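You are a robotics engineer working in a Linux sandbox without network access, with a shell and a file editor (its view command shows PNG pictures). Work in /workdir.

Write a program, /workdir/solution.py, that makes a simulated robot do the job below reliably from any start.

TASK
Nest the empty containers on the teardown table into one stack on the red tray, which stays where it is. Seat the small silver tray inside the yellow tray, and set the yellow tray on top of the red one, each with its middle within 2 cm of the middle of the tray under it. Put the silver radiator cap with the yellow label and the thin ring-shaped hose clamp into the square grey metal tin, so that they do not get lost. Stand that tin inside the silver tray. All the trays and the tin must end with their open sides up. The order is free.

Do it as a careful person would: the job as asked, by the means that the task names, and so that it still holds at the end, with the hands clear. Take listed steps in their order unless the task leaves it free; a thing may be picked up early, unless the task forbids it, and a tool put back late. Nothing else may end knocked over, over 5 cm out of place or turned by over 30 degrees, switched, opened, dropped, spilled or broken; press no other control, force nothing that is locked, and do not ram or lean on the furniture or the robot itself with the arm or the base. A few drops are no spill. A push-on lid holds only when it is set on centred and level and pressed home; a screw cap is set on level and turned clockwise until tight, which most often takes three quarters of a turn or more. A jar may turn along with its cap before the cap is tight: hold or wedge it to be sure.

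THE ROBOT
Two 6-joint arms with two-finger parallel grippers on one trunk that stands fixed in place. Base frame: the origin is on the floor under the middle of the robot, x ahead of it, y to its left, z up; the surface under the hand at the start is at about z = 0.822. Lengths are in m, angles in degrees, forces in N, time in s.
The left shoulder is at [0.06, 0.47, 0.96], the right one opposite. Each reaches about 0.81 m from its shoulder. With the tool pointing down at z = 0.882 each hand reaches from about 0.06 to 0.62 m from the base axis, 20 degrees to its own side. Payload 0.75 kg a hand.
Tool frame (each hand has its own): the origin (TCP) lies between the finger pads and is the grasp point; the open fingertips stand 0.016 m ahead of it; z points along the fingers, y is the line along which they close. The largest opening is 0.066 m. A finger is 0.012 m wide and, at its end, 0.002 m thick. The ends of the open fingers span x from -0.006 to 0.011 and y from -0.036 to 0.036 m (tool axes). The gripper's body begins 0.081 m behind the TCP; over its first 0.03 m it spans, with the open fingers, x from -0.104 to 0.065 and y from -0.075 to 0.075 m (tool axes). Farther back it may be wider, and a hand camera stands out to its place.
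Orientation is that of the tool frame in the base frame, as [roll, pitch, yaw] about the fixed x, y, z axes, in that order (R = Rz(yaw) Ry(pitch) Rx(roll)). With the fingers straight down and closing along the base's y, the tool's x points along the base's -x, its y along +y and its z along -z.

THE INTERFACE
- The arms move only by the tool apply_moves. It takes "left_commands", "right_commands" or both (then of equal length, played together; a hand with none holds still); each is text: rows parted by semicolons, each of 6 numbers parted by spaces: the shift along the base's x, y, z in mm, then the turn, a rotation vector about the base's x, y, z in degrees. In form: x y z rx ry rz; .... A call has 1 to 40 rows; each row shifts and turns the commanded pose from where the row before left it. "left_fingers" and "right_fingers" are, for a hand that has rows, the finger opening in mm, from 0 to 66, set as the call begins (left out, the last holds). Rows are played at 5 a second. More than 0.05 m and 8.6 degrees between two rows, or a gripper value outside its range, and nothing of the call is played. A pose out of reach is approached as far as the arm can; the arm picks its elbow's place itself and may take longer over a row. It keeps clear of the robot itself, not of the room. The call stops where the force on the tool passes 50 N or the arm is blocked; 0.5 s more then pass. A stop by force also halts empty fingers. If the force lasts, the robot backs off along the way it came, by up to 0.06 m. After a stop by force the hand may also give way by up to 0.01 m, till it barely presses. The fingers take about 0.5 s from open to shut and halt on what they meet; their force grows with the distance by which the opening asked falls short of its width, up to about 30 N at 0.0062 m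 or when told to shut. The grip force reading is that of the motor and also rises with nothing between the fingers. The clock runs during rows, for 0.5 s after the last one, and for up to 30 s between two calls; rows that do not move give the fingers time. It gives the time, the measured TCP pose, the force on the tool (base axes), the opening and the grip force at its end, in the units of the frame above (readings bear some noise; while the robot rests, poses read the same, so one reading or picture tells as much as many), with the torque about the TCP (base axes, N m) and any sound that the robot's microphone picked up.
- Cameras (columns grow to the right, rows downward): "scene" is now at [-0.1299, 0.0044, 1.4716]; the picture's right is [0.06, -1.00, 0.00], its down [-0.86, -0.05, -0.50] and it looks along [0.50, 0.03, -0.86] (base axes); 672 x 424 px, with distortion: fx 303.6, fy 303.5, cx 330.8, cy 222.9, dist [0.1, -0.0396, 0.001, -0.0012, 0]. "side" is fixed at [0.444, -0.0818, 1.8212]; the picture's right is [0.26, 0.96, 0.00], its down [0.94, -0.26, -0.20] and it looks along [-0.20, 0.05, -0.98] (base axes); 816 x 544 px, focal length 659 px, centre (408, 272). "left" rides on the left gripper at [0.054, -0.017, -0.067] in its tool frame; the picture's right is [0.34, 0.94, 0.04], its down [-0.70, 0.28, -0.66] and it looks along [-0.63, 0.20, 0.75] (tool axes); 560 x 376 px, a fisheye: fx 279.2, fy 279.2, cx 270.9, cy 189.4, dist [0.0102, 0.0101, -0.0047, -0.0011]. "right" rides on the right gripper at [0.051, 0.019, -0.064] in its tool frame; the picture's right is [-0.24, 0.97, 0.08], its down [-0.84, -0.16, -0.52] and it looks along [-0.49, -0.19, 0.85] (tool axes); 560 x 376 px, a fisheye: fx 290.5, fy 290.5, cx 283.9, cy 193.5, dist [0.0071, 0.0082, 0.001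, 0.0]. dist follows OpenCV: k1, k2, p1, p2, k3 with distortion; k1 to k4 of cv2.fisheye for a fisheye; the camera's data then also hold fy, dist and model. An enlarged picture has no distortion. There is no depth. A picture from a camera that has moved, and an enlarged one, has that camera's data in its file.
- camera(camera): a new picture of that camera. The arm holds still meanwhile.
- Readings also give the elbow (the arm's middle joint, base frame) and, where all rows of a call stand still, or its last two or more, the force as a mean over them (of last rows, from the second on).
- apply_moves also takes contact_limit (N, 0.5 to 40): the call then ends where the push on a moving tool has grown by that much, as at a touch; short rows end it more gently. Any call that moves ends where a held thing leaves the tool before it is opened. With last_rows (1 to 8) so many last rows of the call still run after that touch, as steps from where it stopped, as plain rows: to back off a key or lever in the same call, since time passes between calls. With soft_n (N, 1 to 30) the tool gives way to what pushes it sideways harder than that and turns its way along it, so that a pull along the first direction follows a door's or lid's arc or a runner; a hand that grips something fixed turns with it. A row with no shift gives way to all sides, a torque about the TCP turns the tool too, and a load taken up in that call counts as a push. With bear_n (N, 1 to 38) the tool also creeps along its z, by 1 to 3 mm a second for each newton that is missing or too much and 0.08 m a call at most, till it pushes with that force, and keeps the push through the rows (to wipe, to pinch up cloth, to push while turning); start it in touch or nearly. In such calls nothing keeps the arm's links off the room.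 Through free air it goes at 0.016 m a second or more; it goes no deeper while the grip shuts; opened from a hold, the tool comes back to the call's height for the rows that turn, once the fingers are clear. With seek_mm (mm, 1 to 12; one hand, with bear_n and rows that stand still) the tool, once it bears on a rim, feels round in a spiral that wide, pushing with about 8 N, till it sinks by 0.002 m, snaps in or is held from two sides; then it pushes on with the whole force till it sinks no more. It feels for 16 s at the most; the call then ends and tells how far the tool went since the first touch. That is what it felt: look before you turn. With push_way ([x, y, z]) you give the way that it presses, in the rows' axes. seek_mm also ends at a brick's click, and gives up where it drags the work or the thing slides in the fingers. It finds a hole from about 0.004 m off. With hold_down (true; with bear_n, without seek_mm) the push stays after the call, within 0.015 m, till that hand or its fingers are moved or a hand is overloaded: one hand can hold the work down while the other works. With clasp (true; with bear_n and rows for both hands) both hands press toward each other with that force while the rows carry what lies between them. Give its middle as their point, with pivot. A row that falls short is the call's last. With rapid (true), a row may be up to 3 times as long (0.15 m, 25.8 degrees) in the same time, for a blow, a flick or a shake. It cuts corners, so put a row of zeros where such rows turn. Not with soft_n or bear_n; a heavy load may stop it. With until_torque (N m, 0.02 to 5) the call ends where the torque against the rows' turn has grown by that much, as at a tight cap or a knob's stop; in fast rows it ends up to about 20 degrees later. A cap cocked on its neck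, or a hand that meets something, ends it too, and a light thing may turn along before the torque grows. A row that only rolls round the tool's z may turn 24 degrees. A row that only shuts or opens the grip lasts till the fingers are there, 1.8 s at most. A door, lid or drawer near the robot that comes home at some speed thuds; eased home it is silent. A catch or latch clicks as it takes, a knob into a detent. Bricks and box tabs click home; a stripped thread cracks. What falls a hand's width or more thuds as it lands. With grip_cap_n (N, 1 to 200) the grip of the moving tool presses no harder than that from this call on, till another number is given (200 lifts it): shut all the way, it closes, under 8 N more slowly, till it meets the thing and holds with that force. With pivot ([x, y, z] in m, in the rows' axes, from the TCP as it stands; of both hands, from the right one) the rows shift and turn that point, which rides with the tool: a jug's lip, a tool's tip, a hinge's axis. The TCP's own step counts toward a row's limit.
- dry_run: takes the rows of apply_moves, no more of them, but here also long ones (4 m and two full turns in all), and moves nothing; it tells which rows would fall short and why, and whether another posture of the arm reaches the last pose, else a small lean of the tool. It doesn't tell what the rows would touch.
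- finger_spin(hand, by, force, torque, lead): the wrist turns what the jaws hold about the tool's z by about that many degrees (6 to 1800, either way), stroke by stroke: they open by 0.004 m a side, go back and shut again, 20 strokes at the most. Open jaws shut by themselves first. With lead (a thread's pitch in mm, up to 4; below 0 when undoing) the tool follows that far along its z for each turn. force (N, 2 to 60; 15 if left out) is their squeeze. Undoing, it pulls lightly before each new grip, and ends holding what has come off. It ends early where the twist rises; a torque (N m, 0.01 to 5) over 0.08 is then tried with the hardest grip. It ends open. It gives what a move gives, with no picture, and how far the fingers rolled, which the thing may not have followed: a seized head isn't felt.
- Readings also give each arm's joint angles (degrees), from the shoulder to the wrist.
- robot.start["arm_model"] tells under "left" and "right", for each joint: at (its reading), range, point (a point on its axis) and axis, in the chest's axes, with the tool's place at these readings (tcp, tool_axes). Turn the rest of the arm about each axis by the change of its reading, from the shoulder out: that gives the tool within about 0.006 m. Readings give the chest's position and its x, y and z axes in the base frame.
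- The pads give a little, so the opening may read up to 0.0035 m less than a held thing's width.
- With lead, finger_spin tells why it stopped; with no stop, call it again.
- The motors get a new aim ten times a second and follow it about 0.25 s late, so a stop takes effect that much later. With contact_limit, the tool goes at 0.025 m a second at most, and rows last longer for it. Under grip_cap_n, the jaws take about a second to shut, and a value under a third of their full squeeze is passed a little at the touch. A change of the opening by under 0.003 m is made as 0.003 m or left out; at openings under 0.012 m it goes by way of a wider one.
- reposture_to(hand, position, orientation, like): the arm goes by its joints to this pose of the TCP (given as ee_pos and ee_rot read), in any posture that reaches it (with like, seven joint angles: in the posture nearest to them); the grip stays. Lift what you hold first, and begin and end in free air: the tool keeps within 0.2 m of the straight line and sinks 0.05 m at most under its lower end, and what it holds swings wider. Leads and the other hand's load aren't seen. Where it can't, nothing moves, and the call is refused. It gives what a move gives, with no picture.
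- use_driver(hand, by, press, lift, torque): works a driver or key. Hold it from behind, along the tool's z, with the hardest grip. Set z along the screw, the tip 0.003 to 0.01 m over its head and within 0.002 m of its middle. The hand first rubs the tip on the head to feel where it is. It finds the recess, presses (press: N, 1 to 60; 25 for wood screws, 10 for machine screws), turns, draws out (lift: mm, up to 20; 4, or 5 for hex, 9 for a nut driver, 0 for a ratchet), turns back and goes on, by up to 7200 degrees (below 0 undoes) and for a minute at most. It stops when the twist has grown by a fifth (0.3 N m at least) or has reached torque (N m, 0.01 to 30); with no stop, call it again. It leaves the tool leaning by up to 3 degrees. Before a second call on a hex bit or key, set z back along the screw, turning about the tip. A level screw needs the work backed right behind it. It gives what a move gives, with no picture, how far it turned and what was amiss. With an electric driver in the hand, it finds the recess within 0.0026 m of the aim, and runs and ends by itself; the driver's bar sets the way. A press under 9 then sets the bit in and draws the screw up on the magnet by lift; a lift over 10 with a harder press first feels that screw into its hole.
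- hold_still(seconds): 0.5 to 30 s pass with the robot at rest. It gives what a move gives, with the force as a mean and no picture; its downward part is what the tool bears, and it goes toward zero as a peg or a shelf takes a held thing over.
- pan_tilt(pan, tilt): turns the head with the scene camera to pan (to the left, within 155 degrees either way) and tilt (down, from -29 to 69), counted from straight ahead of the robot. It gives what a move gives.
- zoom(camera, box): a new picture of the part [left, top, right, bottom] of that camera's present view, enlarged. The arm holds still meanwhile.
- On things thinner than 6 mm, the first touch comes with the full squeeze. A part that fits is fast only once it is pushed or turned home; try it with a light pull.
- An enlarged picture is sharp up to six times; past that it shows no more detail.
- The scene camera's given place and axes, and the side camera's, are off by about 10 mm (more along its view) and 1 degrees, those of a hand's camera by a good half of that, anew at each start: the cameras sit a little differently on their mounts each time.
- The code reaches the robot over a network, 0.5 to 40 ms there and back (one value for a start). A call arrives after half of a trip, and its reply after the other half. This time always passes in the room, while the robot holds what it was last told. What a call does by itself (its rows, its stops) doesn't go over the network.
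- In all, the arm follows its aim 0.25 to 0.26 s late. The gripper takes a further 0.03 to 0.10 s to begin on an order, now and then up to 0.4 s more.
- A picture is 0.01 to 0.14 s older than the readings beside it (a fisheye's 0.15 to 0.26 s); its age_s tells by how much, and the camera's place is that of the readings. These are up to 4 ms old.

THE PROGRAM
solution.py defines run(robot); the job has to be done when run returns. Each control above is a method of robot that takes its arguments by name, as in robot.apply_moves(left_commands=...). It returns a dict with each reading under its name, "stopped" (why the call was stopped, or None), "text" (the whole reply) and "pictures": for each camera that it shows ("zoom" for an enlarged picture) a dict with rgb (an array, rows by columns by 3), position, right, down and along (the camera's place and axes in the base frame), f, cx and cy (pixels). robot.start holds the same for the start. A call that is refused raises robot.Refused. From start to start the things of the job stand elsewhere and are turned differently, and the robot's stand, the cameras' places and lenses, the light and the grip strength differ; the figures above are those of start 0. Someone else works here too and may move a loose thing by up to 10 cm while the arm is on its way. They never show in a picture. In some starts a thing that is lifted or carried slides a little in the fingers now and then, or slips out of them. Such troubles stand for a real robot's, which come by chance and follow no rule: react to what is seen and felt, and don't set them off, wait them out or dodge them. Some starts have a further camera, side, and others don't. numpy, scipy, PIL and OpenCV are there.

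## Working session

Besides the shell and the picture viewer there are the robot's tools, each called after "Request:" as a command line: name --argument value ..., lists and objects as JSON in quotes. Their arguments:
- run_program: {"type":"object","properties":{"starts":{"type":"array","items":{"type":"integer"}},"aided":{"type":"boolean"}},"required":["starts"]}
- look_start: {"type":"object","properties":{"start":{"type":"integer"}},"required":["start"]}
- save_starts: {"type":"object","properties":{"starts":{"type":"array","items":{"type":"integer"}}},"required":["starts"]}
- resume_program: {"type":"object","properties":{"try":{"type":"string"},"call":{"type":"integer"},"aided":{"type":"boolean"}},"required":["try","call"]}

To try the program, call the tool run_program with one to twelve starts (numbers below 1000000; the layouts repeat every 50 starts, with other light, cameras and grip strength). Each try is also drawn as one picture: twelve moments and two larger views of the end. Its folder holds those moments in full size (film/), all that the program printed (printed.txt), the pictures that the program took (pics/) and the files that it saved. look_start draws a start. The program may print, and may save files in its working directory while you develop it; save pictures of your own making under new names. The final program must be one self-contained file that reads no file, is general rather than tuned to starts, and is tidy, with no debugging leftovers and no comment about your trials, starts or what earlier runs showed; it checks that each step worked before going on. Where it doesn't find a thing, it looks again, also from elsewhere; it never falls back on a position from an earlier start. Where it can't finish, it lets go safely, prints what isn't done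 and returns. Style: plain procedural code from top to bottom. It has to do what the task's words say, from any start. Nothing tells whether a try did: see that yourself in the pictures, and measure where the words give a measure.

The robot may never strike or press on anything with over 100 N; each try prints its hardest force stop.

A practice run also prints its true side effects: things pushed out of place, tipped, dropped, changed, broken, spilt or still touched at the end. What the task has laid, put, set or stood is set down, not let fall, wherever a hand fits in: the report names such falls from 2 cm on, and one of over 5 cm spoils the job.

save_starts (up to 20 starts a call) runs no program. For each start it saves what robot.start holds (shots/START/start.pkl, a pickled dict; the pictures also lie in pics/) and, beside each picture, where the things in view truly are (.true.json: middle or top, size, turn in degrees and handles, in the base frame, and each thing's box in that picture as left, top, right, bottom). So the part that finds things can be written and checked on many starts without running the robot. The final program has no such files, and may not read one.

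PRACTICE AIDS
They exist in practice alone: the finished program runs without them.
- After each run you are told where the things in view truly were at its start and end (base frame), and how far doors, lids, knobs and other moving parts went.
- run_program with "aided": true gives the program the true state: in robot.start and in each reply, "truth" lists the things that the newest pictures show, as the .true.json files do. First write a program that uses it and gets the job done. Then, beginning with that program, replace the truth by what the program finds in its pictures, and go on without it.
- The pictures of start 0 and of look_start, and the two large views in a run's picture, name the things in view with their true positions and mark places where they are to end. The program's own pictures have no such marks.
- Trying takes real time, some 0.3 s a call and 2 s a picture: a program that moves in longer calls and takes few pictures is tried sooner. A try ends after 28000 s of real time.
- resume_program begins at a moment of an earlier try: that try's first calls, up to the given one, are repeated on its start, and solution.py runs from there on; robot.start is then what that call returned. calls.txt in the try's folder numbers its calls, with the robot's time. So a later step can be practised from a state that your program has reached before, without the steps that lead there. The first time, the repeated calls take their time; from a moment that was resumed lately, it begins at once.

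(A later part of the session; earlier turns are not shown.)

```bash
cd /workdir && cat src/d_arm.py src/f_plan.py
```

```text
# ---------------------------------------------------------------------------------------------
# The arms. Joint angles are the arm's heading, the upper arm's rise, the elbow's bend and the
# wrist's roll, pitch and spin. A hand truly stands off its readings by its "error", a step that
# the cameras keep up to date.
# ---------------------------------------------------------------------------------------------

UPPER_ARM, FOREARM, HAND_LENGTH = 0.30594, 0.3, 0.2
WIDEST_OPENING = 66
DOWNWARD = frame(turn=(0, np.pi, 0))
REST_POSES = {"left": level(0.28, 0.52, 1.1, 0) @ DOWNWARD, "right": level(0.26, -0.58, 1.1, 0) @ DOWNWARD}


class Trouble(Exception):
    """A step did not go as planned."""


class Sagging(Trouble):
    """The load has slid so far that it hangs from the fingertips."""


def heading_of(hand, points):
    return np.arctan2(points[..., 1] - hand.shoulder[1], points[..., 0] - hand.shoulder[0])


def joints_for(hand, poses):
    wrist = poses[..., :3, 3] - HAND_LENGTH * poses[..., :3, 2]
    heading, span = heading_of(hand, wrist), norm(wrist - hand.shoulder, axis=-1)
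    rise = np.arcsin((wrist[..., 2] - hand.shoulder[2]) / span)
    bend = np.arccos(np.clip((span ** 2 - UPPER_ARM ** 2 - FOREARM ** 2) / (2 * UPPER_ARM * FOREARM), -1, 1))
    rise = rise + np.arctan2(FOREARM * np.sin(bend), UPPER_ARM + FOREARM * np.cos(bend))
    local = frame(turn=np.multiply.outer(rise - bend - np.pi / 2, [0, 1, 0])) @ level(0, 0, 0, -heading) @ poses
    roll, spin = np.arctan2(local[..., 1, 2], local[..., 0, 2]), np.arctan2(local[..., 2, 1], -local[..., 2, 0])
    return np.stack([heading, rise, bend, roll, tilt_of(local), spin], -1)


def poses_for(hand, joints):
    heading, rise, bend, roll, pitch, spin = joints.T
    poses = level(*hand.shoulder, heading)
    for swing, length, twist in ((np.pi / 2 - rise, UPPER_ARM, 0), (bend, FOREARM, roll), (pitch, HAND_LENGTH, spin)):
        poses = poses @ frame(turn=np.outer(swing, [0, 1, 0])) @ level(0, 0, length, twist)
    return poses


def read_pose(readings, hand):
    turn = Rotation.from_euler("xyz", readings[hand.name + "_ee_rot"], degrees=True).as_rotvec()
    return frame(readings[hand.name + "_ee_pos"], turn)


def read_opening(readings, hand):
    return readings[hand.name + "_opening"] / MM


def error_at(hand, poses):
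    """The hand's error at these poses: its turn swings round with the arm."""
    turn = level(0, 0, 0, heading_of(hand, poses[..., :3, 3]) - hand.error_heading)[..., :3, :3] @ hand.error[3:]
    return np.concatenate(np.broadcast_arrays(hand.error[:3], turn), -1)


def tool_pose(job, hand):
    reading = read_pose(job.readings, hand)
    return nudged(reading, error_at(hand, reading))


def load_pose(job, hand):
    return tool_pose(job, hand) @ inv(hand.grip)


def joints_to_reach(hand, poses):
    return joints_for(hand, nudged(poses, -error_at(hand, poses)))


def strain(hand, poses):
    """How near these tool poses take the arm to its limits: 0 is at ease, 1 at a limit."""
    _, rise, bend, _, pitch, spin = np.moveaxis(joints_to_reach(hand, poses), -1, 0) / DEG
    return np.max([(20 - rise) / 10, (45 - bend) / 27, (bend - 130) / 20, (pitch - 105) / 18, (30 - pitch) / 15,
                   (abs(spin) - 100) / 65], 0).clip(0)


def within_reach(hand, pose):
    """The pose, with the hand leaning toward the shoulder no more than it has to."""
    axis = level(0, 0, 0, heading_of(hand, pose[:3, 3]))[:3, 1]
    poses = nudged(pose, np.outer(np.arange(0, 40, 0.25) * DEG, np.r_[0, 0, 0, -axis]))
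    return poses[np.maximum(strain(hand, poses), 1).argmin()]


def play(job, hand, rows, opening=None):
    """Plays rows of steps and lets the hand come to rest."""
    rows = np.r_[np.reshape(rows, (-1, 6)), np.zeros((2, 6))] / [MM, MM, MM, DEG, DEG, DEG]
    fingers = {} if opening is None else {hand.name + "_fingers": round(min(float(opening), WIDEST_OPENING), 1)}
    for part in np.array_split(rows, len(rows) // 40 + 1):
        text = "; ".join(" ".join(f"{value:.3f}" for value in row) for row in part)
        try:
            job.readings.update(job.robot.apply_moves(**{hand.name + "_commands": text}, **fingers))
        except job.robot.Refused as refusal:
            raise Trouble(f"a move of the {hand.name} arm was refused: {refusal}") from refusal
        if job.readings["stopped"]:
            hand.ways = np.zeros(6)
            raise Trouble(job.readings["stopped"])


def move(job, hand, poses, opening=None, pace=1.0):
    """Takes the tool smoothly through the poses, leading each joint by what its friction holds back."""
    start = read_pose(job.readings, hand)
    corners = np.array([joints_for(hand, start), *(joints_to_reach(hand, within_reach(hand, p)) for p in poses)])
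    path = np.concatenate([np.linspace(first, second, 12) for first, second in zip(corners, corners[1:])])
    tools = poses_for(hand, path)
    steps = np.array([step_between(first, second) for first, second in zip(tools, tools[1:])])
    lengths = np.maximum(norm(steps[:, :3], axis=1) / 0.02, norm(steps[:, 3:], axis=1) / (5 * DEG))
    progress = np.r_[0, np.cumsum(lengths)]
    moments = progress[-1] * (1 - np.cos(np.linspace(0, np.pi, int(1.6 * progress[-1] / pace) + 4))) / 2
    path = np.transpose([np.interp(moments, progress, joint) for joint in path.T])
    aims, anchor = [], path[0]
    for joints, tool in zip(path, poses_for(hand, path)):
        moving = abs(joints - anchor) > 0.06 * DEG
        hand.ways, anchor = np.where(moving, np.sign(joints - anchor), hand.ways), np.where(moving, joints, anchor)
        arm_of_weight = norm((tool[:3, 3] - 0.7 * HAND_LENGTH * tool[:3, 2] - hand.shoulder)[:2])
        aims.append(joints + hand.ways * np.array([0.17, 2.25 * arm_of_weight, 0.25, 0.17, 0.23, 0.17]) * DEG)
    aims = poses_for(hand, np.array(aims))
    strangeness = min(1, norm(corners[-1] - corners[0]) / (60 * DEG))
    hand.doubt = (1 - strangeness) * hand.doubt + strangeness * spread(8, 8, 1.5, 2) * (1 + min(len(job.setbacks), 2))
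    play(job, hand, [step_between(first, second) for first, second in zip(aims, aims[1:])], opening)


def move_straight(job, hand, pose, pace=0.5):
    move(job, hand, straight(tool_pose(job, hand), pose)[1:], pace=pace)


def overhead(job, pose):
    """The tool pose, raised to where the fingers clear all that stands on the table."""
    return raised(pose, max(job.table + 0.175 - pose[2, 3], 0))


# ---------------------------------------------------------------------------------------------
# Planning. A grip is the tool's pose in the thing's frame, and a goal is a pose for the thing.
# Both come as a stack of poses with a cost for each; the plan of least cost is taken.
# ---------------------------------------------------------------------------------------------

RELAY_COST, HIGHEST_COST = 2.5, 30
CLEARANCE, STAGE = 0.032, 0.04


def grip_width(name):
    """In millimetres: a part is gripped across its body, a container by a wall."""
    return (SHAPES[name].size[1] if name in PARTS else WALL) / MM


def taking_opening(name):
    return grip_width(name) + 14


def leaving_opening(name):
    return grip_width(name) + (4 if name in PARTS else 13)


def as_choices(pairs):
    poses, costs = zip(*pairs)
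    return SimpleNamespace(poses=np.array(poses), costs=np.array(costs, float), crowding={})


def grips_for(name):
    """The fingers come from above, and may lean along the faces that they press on."""
    shape = SHAPES[name]
    if name in PARTS:
        skews = (0,) if is_tipped(shape) else (0, -12, 12, -25, 25, -40, 40) if name == "cap" else (0, -22, 22, -45, 45)
        holds = [(0, 0, side + skew, (skew / 35) ** 2) for side, skew in product((0, 180), skews)]
    else:
        x, y = (shape.size[:2] - WALL) / 2
        holds = [(side * x, 0, heading, 0) for side, heading in product((1, -1), (90, 270))]
        holds += [(0, side * y, heading, 0) for side, heading in product((1, -1), (0, 180))]
    grips = []
    for (x, y, heading, cost), lean in product(holds, range(-49, 50, 7)):
        fingertips = level(x, y, shape.tips, heading * DEG) @ frame(turn=(0, (180 - lean) * DEG, 0))
        grips.append((fingertips @ frame(-FINGERTIP), cost + (abs(lean) / 28) ** 3))
    return as_choices(grips)


def goals_for(job, name, base):
    """Where the thing may end, with the thing under it at the pose base."""
    if name in PARTS:
        return as_choices([(base @ level(0, 0, 0.045, yaw * DEG), 0) for yaw in np.arange(0, 360, 22.5)])
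    if name == "tin":
        return as_choices([(base @ level(0, 0, WALL, yaw * DEG), 0) for yaw in range(0, 360, 90)])
    if name == "silver tray":
        return as_choices([(base @ level(0, shift * MM, WALL, yaw * DEG), (shift / 9) ** 2)
                           for yaw, shift in product((0, 180), (0, -7, 7))])
    # Trays of one size are set a little askew, so that all four walls bear the upper one.
    goals = as_choices([(base @ level(0, 0, SHAPES["red tray"].size[2], yaw * DEG), 4 * abs(np.sin(yaw * DEG)))
                        for yaw in range(0, 360, 10) if yaw % 180])
    for later in ("silver tray", "tin"):
        grips = grips_for(later)
        tools = raised(goals.poses, SHAPES[name].size[2] + 0.025)[:, None] @ grips.poses
        goals.costs += np.min([reach_cost(hand, tools) + grips.costs for hand in job.hands], (0, 2)).clip(0, 20)
    return goals


def reach_cost(hand, poses):
    values = strain(hand, poses)
    return np.where(values < 1, values ** 2, np.inf)


def crowding_cost(job, poses, points, radii=0.0):
    """The cost of having balls at these points, among the things at these poses and the clutter."""
    room = min((distance_to(*body_of(name, pose)[:2], points) - radii).min() for name, pose in poses.items())
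    heights = points[:, 2] - radii - job.table
    if min(room, heights.min() + 3 * MM) < 0:
        return np.inf
    around = points + grid((-1, 0, 1), (-1, 0, 1))[:, None] * np.reshape(radii, (-1, 1))
    in_clutter = heights < map_values(job.clutter, around).max(0) - 5 * MM
    return 2 * max(1 - room / (7 * MM), 0) ** 2 + min(0.5 * in_clutter.sum(), 4)


def hand_crowding(job, poses, tool, opening):
    balls = hand_balls(opening)
    return crowding_cost(job, poses, placed(tool, balls[:, :3]), balls[:, 3])


def carried(poses, height):
    return level(poses[..., 0, 3], poses[..., 1, 3], height, yaw_of(poses))


def carry_heights(job, name, start, goal):
    """Heights of the thing's foot along its way: it rises no sooner than it must to clear what comes."""
    way = straight(start, goal, max(4, 2 + int(miss_of(start, goal) / STAGE)))[:, :3, 3]
    radius = norm(SHAPES[name].size[:2]) / 2 + norm(way[1] - way[0]) + 0.02
    tops = np.full(len(way), start[2, 3] + 0.02 * np.sin(tilt_of(start)))
    for other, pose in job.poses.items():
        shape, way[:, 2] = SHAPES[other], pose[2, 3]
        near = (other != name) & (distance_to(pose, outer_block(shape), way) < radius)
        tops = np.maximum(tops, near * placed(pose, shape.edges[:, 0])[:, 2].max())
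    return np.maximum.accumulate(tops) + CLEARANCE


def carry_way(start, goal, heights):
    return carried(straight(carried(start, 0), carried(goal, 0), len(heights)), heights)


def plan_move(job, name, start, goals, hands, grips, limit):
    """The cheapest hand, grip and goal that take the thing from the start, if they cost under the limit."""
    heights = carry_heights(job, name, start, goals.poses[0])
    ends = [start, carried(start, heights[0]), goals.poses[:, None], carried(goals.poses, heights[-1])[:, None]]
    turning = 0.3 * (1 - np.cos(yaw_of(goals.poses) - yaw_of(start)))
    costs = np.array([sum(reach_cost(hand, end @ grips.poses) for end in ends) for hand in hands])
    costs += grips.costs + (goals.costs + turning)[:, None]
    others = {other: pose for other, pose in job.poses.items() if other != name}
    best = None
    for h, g, k in zip(*np.unravel_index(np.argsort(costs, axis=None), costs.shape)):
        hand, goal, grip, cost = hands[h], goals.poses[g], grips.poses[k], costs[h, g, k]
        if cost >= limit:
            break
        key = (goal @ grip).tobytes()
        if key not in goals.crowding:
            goals.crowding[key] = (hand_crowding(job, others, goal @ grip, leaving_opening(name))
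                                   + crowding_cost(job, others, placed(raised(goal, 0.01), SHAPES[name].edges[:, 0])))
        cost += goals.crowding[key]
        if cost < limit:
            cost += reach_cost(hand, carry_way(start, goal, heights) @ grip).max()
        if cost < limit:
            best = SimpleNamespace(name=name, base=BASES[name], hand=hand, grip=grip, goal=goal, heights=heights,
                                   cost=cost)
            limit = cost
    return best


def free_spots(job, name):
    """Poses on the bare table at which the thing has room all round, with a cost for little room."""
    cells, free = grid(MAP_X, MAP_Y), job.clutter == 0
    for other, pose in job.poses.items():
        if other != name:
            free &= distance_to(pose, outer_block(SHAPES[other]), cells + pose[2, 3] * UP).reshape(free.shape) > CELL
    random, (x, y) = np.random.default_rng(0), SHAPES[name].size[:2] / 2
    spots = level(*random.uniform((0.28, -0.45, job.table, -np.pi), (0.56, 0.4, job.table, np.pi), (60000, 4)).T)
    rooms = cv2.distanceTransform(np.uint8(free), cv2.DIST_L2, 5) * CELL
    for count, most in ((3, 60000), (7, 12000), (15, 2500)):
        spots = spots[:most]
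        room = map_values(rooms, placed(spots, grid(np.linspace(-x, x, count), np.linspace(-y, y, count)))).min(1)
        spots, room = spots[room > 5 * MM], room[room > 5 * MM]
    return list(zip(spots, 4 * np.maximum(1 - room / 0.025, 0) ** 2))[:800]


def plan_transfer(job, name, start, hands, grips):
    """A move onto the thing's base or, where that is hard, to a spot from which it is easier; else None."""
    goals = goals_for(job, name, job.poses[BASES[name]])
    goals.costs -= goals.costs.min()
    best = plan_move(job, name, start, goals, hands, grips, HIGHEST_COST)
    new_grips, relay_cost = grips_for(name), RELAY_COST * (1 + 4 * job.relays.count(name))
    others = {other: pose for other, pose in job.poses.items() if other != name}
    for spot, spot_cost in free_spots(job, name):
        limit = (best.cost if best else HIGHEST_COST) - relay_cost
        first = limit > spot_cost and plan_move(job, name, start, as_choices([(spot, spot_cost)]), hands, grips, limit)
        second = first and plan_move(job, name, spot, goals, job.hands, new_grips, limit - first.cost)
        if second:
            cost = first.cost + second.cost + hand_crowding(job, others, spot @ second.grip, taking_opening(name))
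            if cost < limit:
                best = SimpleNamespace(**{**vars(first), "cost": cost + relay_cost, "base": None})
    return best
```

```bash
cd /workdir && cat src/g_act.py src/h_run.py; cat trace.py; ls runs | tail -30; diff -r src src_v8 && echo same
```

```text
# ---------------------------------------------------------------------------------------------
# Steering a hand by the cameras
# ---------------------------------------------------------------------------------------------

SNUG, LOOSE, SWIVELLING = (0.7, 0.4, 0.7, 0.7, 0.7, 0.5), (4, 0.4, 6, 2.5, 5, 1), (4, 0.4, 6, 2.5, 5, 5)


def make_hand(start, name):
    """A hand, with its camera's seat measured from how the fingers show in it."""
    shoulder = np.add(start["arm_model"][name]["point"][1], start["chest position"])
    hand = SimpleNamespace(name=name, shoulder=shoulder, ways=np.zeros(6), error=np.zeros(6), error_heading=0.0,
                           doubt=spread(14, 14, 2.5, 3), load=None, grip=None)
    view = make_view(start["pictures"][name])
    view.pose = inv(read_pose(start, hand)) @ view.pose
    fit = track(view, finger_shape(read_opening(start, hand)), np.eye(4), spread(6, 6, 1, 1))
    hand.camera = inv(fit.pose) @ view.pose if fit.match > FOUND else view.pose
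    return hand


def sight(job, hand, view, name, least_match, slide=np.zeros((6, 6))):
    """Corrects the hand by a standing thing in its own view, or by its load, which may slide, in the scene camera's."""
    tool, held = tool_pose(job, hand), name == hand.load
    pose = load_pose(job, hand) if held else job.poses[name]
    if not held:
        view.pose = tool @ hand.camera
    there = lever(tool, pose)
    doubt = there @ hand.doubt @ there.T + slide + fit_bias(view, SHAPES[name], pose) + spread(1, 1, 0.4, 0.4)
    fit = track(view, SHAPES[name], pose, doubt, screens(job, name))
    if fit.match > least_match:
        if held and fit.shape.metal:
            # From afar, a half-hidden shining rim shows its direction but not its distance.
            ray = fit.points.mean(0) - view.pose[:3, 3]
            doubt += np.pad(np.outer(ray, ray), (0, 3)) + spread(3.5, 3.5, 2, 2)
        surprise, gain = step_between(pose, fit.pose), hand.doubt @ there.T @ inv(doubt)
        if held:
            hand.grip = inv(nudged(pose, slide @ inv(doubt) @ surprise)) @ tool
        reading, tool = read_pose(job.readings, hand), nudged(tool, gain @ (surprise if held else -surprise))
        hand.error, hand.error_heading = step_between(reading, tool), heading_of(hand, reading[:3, 3])
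        hand.doubt = hand.doubt - gain @ (doubt - inv(inv(doubt) + fit.information)) @ gain.T
    return fit


def sight_containers(job, hand, view, besides=None):
    """Corrects the hand by the containers that stand well in its view; of a coloured one a little will do."""
    for name, pose in job.poses.items():
        view.pose, shape = tool_pose(job, hand) @ hand.camera, SHAPES[name]
        shown = len(visible_edges(view, shape, pose, screens(job, name)))
        if name not in (besides, *PARTS) and shown > (45 if shape.metal else 6):
            sight(job, hand, view, name, SURE)
    view.pose = tool_pose(job, hand) @ hand.camera


def look(job, hand, besides=None):
    view = make_view(job.robot.camera(camera=hand.name)["pictures"][hand.name])
    sight_containers(job, hand, view, besides)
    return view


def slide_doubt(job, hand, deviations):
    """A doubt of the load's pose, from standard deviations in millimetres and degrees along the tool's axes."""
    tool = tool_pose(job, hand)
    axes = lever(tool, load_pose(job, hand)) @ np.kron(np.diag([MM, DEG]), tool[:3, :3]) * deviations
    return axes @ axes.T


def measure_grip(job, hand, view):
    """Measures how the load sits in the fingers: as before, unless it has clearly slid along their faces."""
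    shape, pose, bodies = SHAPES[hand.load], load_pose(job, hand), screens(job, hand.load)
    kept = refine(view, shape, pose, pose, slide_doubt(job, hand, SNUG), bodies)
    slide = slide_doubt(job, hand, SWIVELLING if hand.load in PARTS else LOOSE)
    slid = track(view, shape, raised(pose, -3 * MM), slide, bodies)
    fit = slid if slid.match > kept.match + 0.08 else kept
    if fit.match > LIKELY:
        hand.grip = inv(fit.pose) @ tool_pose(job, hand)
    return fit


def is_holding(job, hand):
    return bool(hand.load) and read_opening(job.readings, hand) > 0.3 * grip_width(hand.load)


def check_load(job, hand):
    if not is_holding(job, hand):
        raise Trouble(f"the {hand.load} is not between the fingers")
    if read_opening(job.readings, hand) > 2 * grip_width(hand.load):
        raise Sagging(f"the {hand.load} sits askew in the fingers")


def check_sag(job, hand, scene, expected, grip_fit):
    """Corrects the hand by its load in the scene camera's view, unless the load hangs far from where it should."""
    error = hand.error
    fit = sight(job, hand, scene, hand.load, FOUND)
    if fit.shape and fit.match <= FOUND:
        hand.doubt = hand.doubt + spread(5, 5, 1, 1.5)
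        fit = sight(job, hand, scene, hand.load, FOUND, slide_doubt(job, hand, LOOSE))
    agreement = sum(len(each.points) * (each.match - (LIKELY + FOUND) / 2) for each in (fit, grip_fit))
    if agreement < 0 or tilt_of(inv(expected) @ load_pose(job, hand)) > 10 * DEG:
        hand.error = error
        raise Sagging(f"the {hand.load} has slid in the fingers")


def look_at_load(job, hand, base=None):
    """Measures the grip and the hand anew, and makes sure that the base has stayed in its place."""
    check_load(job, hand)
    view = look(job, hand, base)
    expected = load_pose(job, hand)
    grip_fit = measure_grip(job, hand, view)
    fits = []
    if hand.load not in PARTS:
        scene = zoom_on(job, expected[:3, 3], 0.85 * CLOSE)
        check_sag(job, hand, scene, expected, grip_fit)
        if base:
            fits.append(track(scene, SHAPES[base], job.poses[base], spread(1, 1, 0.3, 0.5), screens(job, base)))
    if base:
        fits.append(sight(job, hand, view, base, LIKELY if hand.load in PARTS else FOUND))
    if any(fit.shape for fit in fits) and best_of(fits).match <= FAINT:
        raise Trouble(f"the {base} is not where it was")


# ---------------------------------------------------------------------------------------------
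# Moving a thing
# ---------------------------------------------------------------------------------------------

def take(job, plan):
    """Comes down on the thing in stages, with a look at each, and grips it."""
    hand, name, wanted = plan.hand, plan.name, job.poses[plan.name] @ plan.grip
    way_in, depth = job.poses[name][:3, 2], SHAPES[name].size[2] - SHAPES[name].tips
    stages = [frame((depth + 0.008) * way_in + height * UP) @ wanted for height in (0.032, 0)]
    tolerance = (3 if name in PARTS else 4.5) * MM
    move(job, hand, [overhead(job, stages[0])], taking_opening(name))
    for stage in (*stages, wanted, wanted, wanted):
        fit = sight(job, hand, look(job, hand, name), name, FAINT)
        if fit.match <= FAINT and (fit.shape or stage is not wanted):
            raise Trouble(f"the {name} is not where it was")
        if miss_of(tool_pose(job, hand), wanted) < tolerance:
            break
        move_straight(job, hand, stage)
        if stage is wanted and miss_of(tool_pose(job, hand), wanted) > 2.5 * tolerance:
            raise Trouble(f"the fingers do not get round the {name}")
    centring = frame((inv(tool_pose(job, hand)) @ wanted)[:3, 3] * [0, 1, 0])
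    hand.load, hand.grip = name, inv(job.poses.pop(name)) @ tool_pose(job, hand) @ centring
    play(job, hand, [], 0)
    check_load(job, hand)


def lift(job, hand, height):
    check_load(job, hand)
    move_straight(job, hand, raised(tool_pose(job, hand), height - load_pose(job, hand)[2, 3]))
    check_load(job, hand)


def check_hold(job, hand, start):
    """Lowers a lifted load again if it has slid so far that it would not last the way."""
    look_at_load(job, hand)
    shape = SHAPES[hand.load]
    if placed(hand.grip, FINGERTIP[None])[0, 2] > (shape.tips + 2 * shape.size[2]) / 3:
        lift(job, hand, start[2, 3] + 0.012)
        raise Sagging(f"the {hand.load} has slid to the fingertips")


def carry(job, hand, goal, heights):
    """A container goes in stages, with looks between them: if it sagged, it would sweep things along."""
    way = carry_way(load_pose(job, hand), goal, heights)
    for number, stage in enumerate([way] if hand.load in PARTS else way[1:, None]):
        if number:
            look_at_load(job, hand)
        move(job, hand, stage @ hand.grip, pace=0.7)


def touch_down(job, hand, aim):
    """Lowers the load from the height that it was last sent to till it stays behind, then eases off."""
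    heights = [np.inf, load_pose(job, hand)[2, 3]]
    while heights[-1] - aim < (5 if heights[-2] - heights[-1] < 2 * MM else 15) * MM and aim > job.table - 0.03:
        play(job, hand, [[0, 0, -2 * MM, 0, 0, 0]] * 2)
        aim -= 4 * MM
        heights.append(load_pose(job, hand)[2, 3])
    play(job, hand, [[0, 0, min((heights[-1] - aim) / 3, 3 * MM), 0, 0, 0]] * 3)


def deepest_goal(job, hand, goal):
    """The pose near the goal at which the fingers bring their part deepest into the tin."""
    tin, balls = job.poses["tin"], hand_balls(leaving_opening(hand.load))
    points = np.r_[placed(hand.grip, balls[balls[:, 2] > -0.035, :3]), SHAPES[hand.load].edges[:, 0]]
    shifts = np.arange(-8, 9, 1.6) * MM
    poses = nudged(goal, [[x, y, 0, 0, 0, yaw * DEG] for x, y, yaw in product(shifts, shifts, (-8, 0, 8))])
    floor = tin[2, 3] + WALL + sum(SHAPES[name].size[2] for name in job.in_tin)
    goal = raised(goal, 0.005)
    for height in np.arange(goal[2, 3], floor, -2 * MM):
        poses[:, 2, 3] = height
        gaps = distance_to(tin, SHAPES["tin"].blocks[1:], placed(poses, points).reshape(-1, 3))
        room = gaps.reshape(len(poses), -1).min(1)
        if room.max() < 1.5 * MM:
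            break
        goal = poses[room.argmax()].copy()
    return goal


def bring(job, plan):
    """Carries the load over its goal, lines it up just above the rim and lowers it."""
    hand, goal, name = plan.hand, plan.goal, plan.name
    rim = job.poses[plan.base][2, 3] + SHAPES[plan.base].size[2] if plan.base else goal[2, 3]
    carry(job, hand, goal, plan.heights)
    look_at_load(job, hand, plan.base)
    for _ in range(3):
        move_straight(job, hand, carried(goal, rim + 0.012) @ hand.grip)
        look_at_load(job, hand, plan.base)
        if miss_of(load_pose(job, hand), carried(goal, rim + 0.012)) < 4 * MM:
            break
    if plan.base == "tin":
        goal = deepest_goal(job, hand, goal)
    move(job, hand, straight(carried(goal, rim + 0.004), goal) @ hand.grip, pace=0.25)
    if plan.base != "tin":
        touch_down(job, hand, goal[2, 3])
    look_at_load(job, hand, plan.base)
    pose = load_pose(job, hand)
    aside, above = norm((pose - goal)[:2, 3]), (pose - goal)[2, 3]
    if plan.base == "tin":
        in_place = aside < 0.015 and pose[2, 3] < rim - 0.012
    else:
        upright = name in PARTS or tilt_of(pose) < 7 * DEG
        in_place = upright and aside < 0.01 and above < (0.014 if name == "tin" else 0.022)
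    if not in_place:
        raise Trouble(f"the {name} does not go down to its place")


def deliver(job, plan, start):
    """Brings the load to its goal. After a trouble it finds the base anew and tries again, or puts the load back."""
    hand, name, base = plan.hand, plan.name, BASES[plan.name]
    lift(job, hand, plan.heights[0])
    check_hold(job, hand, start)
    for _ in range(3):
        height, base_pose = plan.heights[-1], job.poses[base]
        try:
            bring(job, plan)
            return plan
        except Sagging as trouble:
            if norm((load_pose(job, hand) - plan.goal)[:2, 3]) < SHAPES[name].size[0] - 0.06:
                raise
            print(trouble)
            break
        except Trouble as trouble:
            print(trouble)
        lift(job, hand, height)
        if not locate(job, base):
            break
        again = plan if miss_of(job.poses[base], base_pose) < 4 * MM else None
        here = carried(load_pose(job, hand), height - CLEARANCE)
        plan = plan_transfer(job, name, here, [hand], as_choices([(hand.grip, 0)])) or again
        if not plan:
            break
        plan.heights = carry_heights(job, name, here, plan.goal)
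    pose = load_pose(job, hand)
    move(job, hand, carry_way(pose, start, np.full(9, pose[2, 3])) @ hand.grip, pace=0.7)
    raise Trouble(f"the {name} is put back")


def open_fingers(job, hand):
    """Opens the fingers a little. Where they wedge in the tin and would lift it, they ease off and open higher up."""
    name, opening = hand.load, max(leaving_opening(hand.load), read_opening(job.readings, hand) + 4)
    job.poses[name], hand.load = load_pose(job, hand), None
    play(job, hand, [], opening)
    for _ in range(3):
        reached = read_opening(job.readings, hand)
        if name in PARTS and reached < opening - 1:
            move(job, hand, [raised(tool_pose(job, hand), 5 * MM)], max(reached - 3, 0))
            play(job, hand, [], opening)


def let_go(job, hand):
    """Lets go of any load and draws the hand straight up."""
    if hand.load:
        open_fingers(job, hand)
    for _ in range(3):
        tool = tool_pose(job, hand)
        if miss_of(tool, overhead(job, tool)) > 0.015:
            with suppress(Trouble):
                move_straight(job, hand, overhead(job, tool))


def rest(job, hand):
    move(job, hand, [REST_POSES[hand.name]])


def lies_in_tin(job, hand, name):
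    view, floor = look(job, hand), job.poses["tin"][:3, 3] + WALL * UP
    fits = [fit for shape, rise in product(WAYS[name], (0, 0.02))
            for fit in search(view, shape, floor + rise * UP, 0.025, screens(job, name), PARTLY)]
    return best_of(fits).match > LIKELY


def transfer(job, plan):
    """Moves a thing onto its base, or a stage toward it. Whatever happens, the hand ends empty and at rest."""
    hand, name, start = plan.hand, plan.name, job.poses[plan.name]
    try:
        take(job, plan)
        plan = deliver(job, plan, start)
        let_go(job, hand)
        if plan.base == "tin":
            job.in_tin[name] = lies_in_tin(job, hand, name)
            del job.poses[name]
        elif not plan.base:
            job.relays.append(name)
        job.setbacks = []
        job.fallen.discard(name)
    except (Trouble, job.robot.Refused) as trouble:
        print(trouble)
        job.setbacks.append(name)
        job.failed_grips[name].append(plan.grip)
        if name == "tin":
            job.in_tin = dict.fromkeys(job.in_tin, False)
        if is_holding(job, hand):
            with suppress(Trouble):
                move_straight(job, hand, raised(tool_pose(job, hand), -8 * MM))
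                touch_down(job, hand, load_pose(job, hand)[2, 3])
        if hand.load and not is_holding(job, hand):
            job.fallen.add(name)
        let_go(job, hand)
    rest(job, hand)

# ---------------------------------------------------------------------------------------------
# The job. job.in_tin holds the parts that were let go in the tin, and whether that was checked.
# A container in job.fallen has slipped from the fingers: wherever it lies, it is set down anew.
# ---------------------------------------------------------------------------------------------

def search_from_hands(job, name):
    """Looks for the thing from above with the hands' cameras, at its last place first."""
    spots = [np.array([0.42, y, job.table]) for y in (-0.1, 0.1, -0.3, 0.3, -0.5)]
    if name in job.poses:
        spots.insert(0, np.r_[job.poses.pop(name)[:2, 3], job.table])
    for spot in spots:
        hand = job.hands[int(spot[1] < 0)]
        move(job, hand, [level(*(spot + 0.19 * UP), heading_of(hand, spot)) @ DOWNWARD], WIDEST_OPENING)
        view, bodies = look(job, hand), screens(job, name)
        fit = best_of([fit for shape in WAYS[name] for fit in search(view, shape, spot, 0.15, bodies, MOSTLY)])
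        if fit.match > FOUND:
            note_place(job, name, fit)
            settle(job, name, view)
        rest(job, hand)
        if name in job.poses:
            return


def look_around(job):
    """Finds all things anew, each before those that it may hide. A part in doubt must not lie outside the tin."""
    for name in ("tin", "silver tray", "yellow tray", "red tray", "clamp", "cap"):
        if name not in job.in_tin:
            if name not in job.lost and not locate(job, name):
                search_from_hands(job, name)
        elif not job.in_tin[name]:
            job.in_tin[name] = True
            if locate(job, name):
                del job.in_tin[name]
        if is_in_tin(job, name):
            job.in_tin[name] = True
            del job.poses[name]
    job.lost = [name for name in SHAPES if name not in (*job.poses, *job.in_tin)]


def is_done(job, name):
    if name in job.lost or BASES[name] in job.lost:
        return False
    if name in PARTS:
        return name in job.in_tin
    seat = inv(job.poses[BASES[name]]) @ job.poses[name]
    height = SHAPES["red tray"].size[2] if name == "yellow tray" else WALL
    return (norm(seat[:2, 3]) < (0.03 if name == "tin" else 0.017) and abs(seat[2, 3] - height) < 8 * MM
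            and tilt_of(seat) < 4 * DEG and name not in job.fallen)


def next_plan(job):
    """A plan for the first thing that is still to be moved and can be, shunning grips that have failed."""
    for name, base in BASES.items():
        if is_done(job, name) or name in job.lost or base in job.lost or len(job.failed_grips[name]) > 5:
            continue
        if tilt_of(job.poses[base]) > 10 * DEG:
            continue
        grips = grips_for(name)
        tools = job.poses[name] @ grips.poses
        grips.costs += [hand_crowding(job, job.poses, tool, taking_opening(name)) for tool in tools]
        for failed in job.failed_grips[name]:
            grips.costs += np.exp(-np.square((grips.poses - failed) * [1, 1, 1, 20]).sum((1, 2)))
        plan = plan_transfer(job, name, job.poses[name], job.hands, grips)
        if plan:
            return plan
    return None


def get_ready(job):
    """Clears the view, surveys the table and takes the hands' first errors from their pictures of the start."""
    for hand in job.hands:
        rest(job, hand)
    aim_head(job, 0, 50)
    survey(job)
    resting, job.readings = job.readings, job.robot.start
    for hand in job.hands:
        sight_containers(job, hand, make_view(job.readings["pictures"][hand.name]))
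    job.readings = resting
    if len(job.poses) < len(SHAPES):
        look_around(job)


def run(robot):
    job = SimpleNamespace(robot=robot, readings=dict(robot.start), table=TABLE_GUESS, levelling=np.eye(4),
                          first_views=[], poses={}, in_tin={}, lost=[], fallen=set(), relays=[], setbacks=[],
                          failed_grips={name: [] for name in BASES},
                          hands=[make_hand(robot.start, name) for name in ("left", "right")])
    try:
        get_ready(job)
        for _ in range(20):
            plan = next_plan(job)
            if not plan:
                break
            transfer(job, plan)
            look_around(job)
    except (Trouble, robot.Refused) as trouble:
        print(trouble)
    job.lost = [name for name in SHAPES if name not in (*job.poses, *job.in_tin)]
    undone = [f"the {name} is not in its place at the {BASES[name]}" for name in BASES if not is_done(job, name)]
    print("Not done: " + "; ".join(undone) if undone else "Done.")

# ===== practice tracing (not part of the final program) =====
import pickle as _pk, time as _tm, traceback as _tb
np.set_printoptions(precision=1,suppress=True,linewidth=220,floatmode='fixed')
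_U=np.r_[[1/MM]*3,[1/DEG]*3]; _D=SimpleNamespace(rec=[],views={},fits=[],T={},n=0,tag='',job=None,last=None)
_NM={'parts tray':'red tray','sorting tray':'yellow tray','bolt tray':'silver tray','screw tin':'tin','radiator cap':'cap','hose clamp':'clamp'}
_print=print; _out=[]
def print(*a):
    t=' '.join(map(str,a)); _out.append(t)
    if not t.startswith((' ','PLAN')): _print(t)
class _Rec:
    def __init__(s,r): s.r=r; s.start=r.start; s.Refused=r.Refused
    def __getattr__(s,k):
        def f(**a):
            _D.n+=1
            try: o=getattr(s.r,k)(**a)
            except s.Refused as e: _D.rec.append((k,a,str(e))); print('    REFUSED',k,e); raise
            _D.rec.append((k,a,{**o,'pictures':{c:{**p,'rgb':None} for c,p in o.get('pictures',{}).items()}}))
            for t in o.get('truth',[]) or []:
                if t['name'] in _NM: _D.T[_NM[t['name']]]=t
            if k=='apply_moves':
                x=o['text'].split('head pan')[-1].split('\n',1)[1:]
                if x and x[0].strip() or o['stopped']: print('    TEXT',_D.n,o['stopped'],x)
            return o
        return f
def _wrap(name,after=None,before=None):
    g=globals(); f=g[name]
    def w(*a,**k):
        c=before(*a,**k) if before else None
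        r=f(*a,**k)
        if after: after(r,c,*a,**k)
        return r
    g[name]=w
def _mv(r,c,p): r.n=_D.n
_wrap('make_view',_mv)
def _tr(r,c,view,shape,expected,doubt,bodies=(),kind='track'):
    nm=next((n for n in SHAPES if any(s is shape for s in WAYS[n])),'other'); ee=visible_edges(view,shape,r.pose,bodies); ne=len(ee)
    _D.last='m%.2f n%d'%(r.match,ne); _D.fits.append(dict(kind=kind,n=view.n,cam=view.pose.copy(),name=nm,pose=r.pose,expected=expected,match=r.match,doubt=doubt,info=r.information,px=drawn_edges(view,ee,r.pose)[:2] if ne else None,bodies=[(p,np.float32(b),m) for p,b,m in bodies]))
_wrap('track',_tr)
_tp=lambda job,hand,*a,**k: tool_pose(job,hand)
_wrap('sight',lambda r,c,job,hand,view,name,lm,*a: print('    #%d %s'%(view.n,'scene' if name==hand.load else 'sight'),name[:6].ljust(6),_D.last,'ok' if r.match>lm else 'NO',step_between(c,tool_pose(job,hand))*_U,'err',hand.error*_U),_tp)
_wrap('measure_grip',lambda r,c,job,hand,view: print('    #%d grip       '%view.n,'m%.2f n%d'%(r.match,len(r.points)),step_between(c,load_pose(job,hand))*_U,'open %.1f'%read_opening(job.readings,hand)),lambda job,hand,view: load_pose(job,hand))
_wrap('measure_grip',lambda r,c,job,hand,view: r.shape and _tr(r,None,view,r.shape,r.pose,None,screens(job,hand.load),'close'))
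_wrap('move',lambda r,c,job,hand,poses,*a,**k: print('   #%d move'%_D.n,hand.name,(poses[-1]-c)[:3,3]/MM,'miss',step_between(poses[-1],tool_pose(job,hand))*_U,'strain %.2f'%strain(hand,np.array(poses)).max()),_tp)
_wrap('touch_down',lambda r,c,job,hand,aim: print('   #%d touch'%_D.n,'from #%d'%c[0],'moved',step_between(c[1],tool_pose(job,hand))*_U,'above aim %.1f'%((load_pose(job,hand)[2,3]-aim)/MM)),lambda job,hand,aim:(_D.n,tool_pose(job,hand)))
def _pl(p,c,job,name,*a,**k):
    if not p: print('no plan for',name); return
    print('PLAN',name,p.hand.name,'->',p.base,'lean %.0f cost %.1f carry %.0f-%.0f'%(180-tilt_of(p.grip)/DEG,p.cost,*(p.heights[[0,-1]]-job.table)/MM),'grip',p.grip[:3,3]/MM,'goal',p.goal[:3,3]/MM,'yaw %.0f'%(yaw_of(p.goal)/DEG),'%.0fs'%(_tm.process_time()-c))
_wrap('plan_transfer',_pl,lambda *a,**k:_tm.process_time())
def _way(name,sh): return next((i for i,s in enumerate(WAYS[name]) if s is sh),-1)
def _cf(r,c,job,name,shape,guess,share):
    v,f=r
    if f.shape: _tr(f,None,v,f.shape,guess,None,screens(job,name),'close')
    print('  #%d fit'%_D.n,name.ljust(11),'m%.2f w%d'%(f.match,_way(name,f.shape)),f.pose[:3,3]/MM,'yaw %.1f tilt %.1f'%(yaw_of(f.pose)/DEG,tilt_of(f.pose)/DEG),'from guess',step_between(guess,f.pose)*_U)
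_wrap('close_fit',_cf)
_wrap('settle',lambda r,c,job,name,view: print('    unsettled',name) if job.poses[name] is c and SHAPES[name].metal else None,lambda job,name,view: job.poses[name])
def _bo(r,c,fits): _D.best=r
_wrap('best_of',_bo)
def _lk(r,c,job,hand,*a): _D.views[r.n]=dict(cam=r.pose.copy(),poses=dict(job.poses),table=job.table,tool=tool_pose(job,hand),opening=read_opening(job.readings,hand)); _D.view=r
_wrap('look',_lk)
def _zo(r,c,job,*a): _D.views[r.n]=dict(cam=r.pose.copy(),poses=dict(job.poses),table=job.table)
_wrap('zoom_on',_zo)
def _lt(r,c,job,hand,name):
    f=_D.best; print('    #%d in tin'%_D.n,name,'m%.2f w%d'%(f.match,_way(name,f.shape)),r)
    if f.shape: _tr(f,None,_D.view,f.shape,f.pose,None,screens(job,name),'close')
_wrap('lies_in_tin',_lt)
def _ll(r,c,job,hand,base=None):
    if base:
        e=step_between(job.poses[base],load_pose(job,hand)); x=''
        if base in _D.T and hand.load in _D.T:
            a,b=_D.T[hand.load],_D.T[base]; x=('TRUE',(np.array(a['centre'])-b['centre']-UP*(a['size'][2]-b['size'][2])/2)/MM,'tilt',a['tilt'])
        print('    load',hand.load[:3],'over base',e[:3]/MM,'tilt %.1f'%(tilt_of(load_pose(job,hand))/DEG),*x)
_wrap('look_at_load',_ll)
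_run=run
def run(robot):
    t=_tm.process_time()
    try: _run(_Rec(robot))
    except KeyboardInterrupt: pass
    except Exception: print('CRASH',_tb.format_exc())
    print('calls',_D.n,'pictures',sum(k in('camera','zoom') for k,_,_ in _D.rec),'cpu %.0f'%(_tm.process_time()-t))
    open('trace.txt','w').write('\n'.join(_out)+'\n')
    if type(robot).__name__!='Replay': _pk.dump(dict(start=robot.start,rec=_D.rec,fits=_D.fits,views=_D.views),open('log.pkl','wb'))
024_start33
024_start34
024_start35
024_start36
024_start37
024_start38
024_start39
024_start40
024_start41
025_start30
025_start40
025_start41
026_start117
026_start25
026_start39
026_start40
026_start80
026_start84
026_start86
026_start89
026_start90
026_start91
027_start130
027_start134
027_start136
027_start150
027_start154
027_start159
027_start30
027_start80
diff -r src/b_shapes.py src_v8/b_shapes.py
163d162
<     balls += [[-96, y, -108, 14] for y in range(-68, 69, 17)]
diff -r src/f_plan.py src_v8/f_plan.py
76,77c76
<     around = points + grid((-1, 0, 1), (-1, 0, 1))[:, None] * np.reshape(radii, (-1, 1))
<     in_clutter = heights < map_values(job.clutter, around).max(0) - 5 * MM
---
>     in_clutter = heights < map_values(job.clutter, points) - 5 * MM
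```

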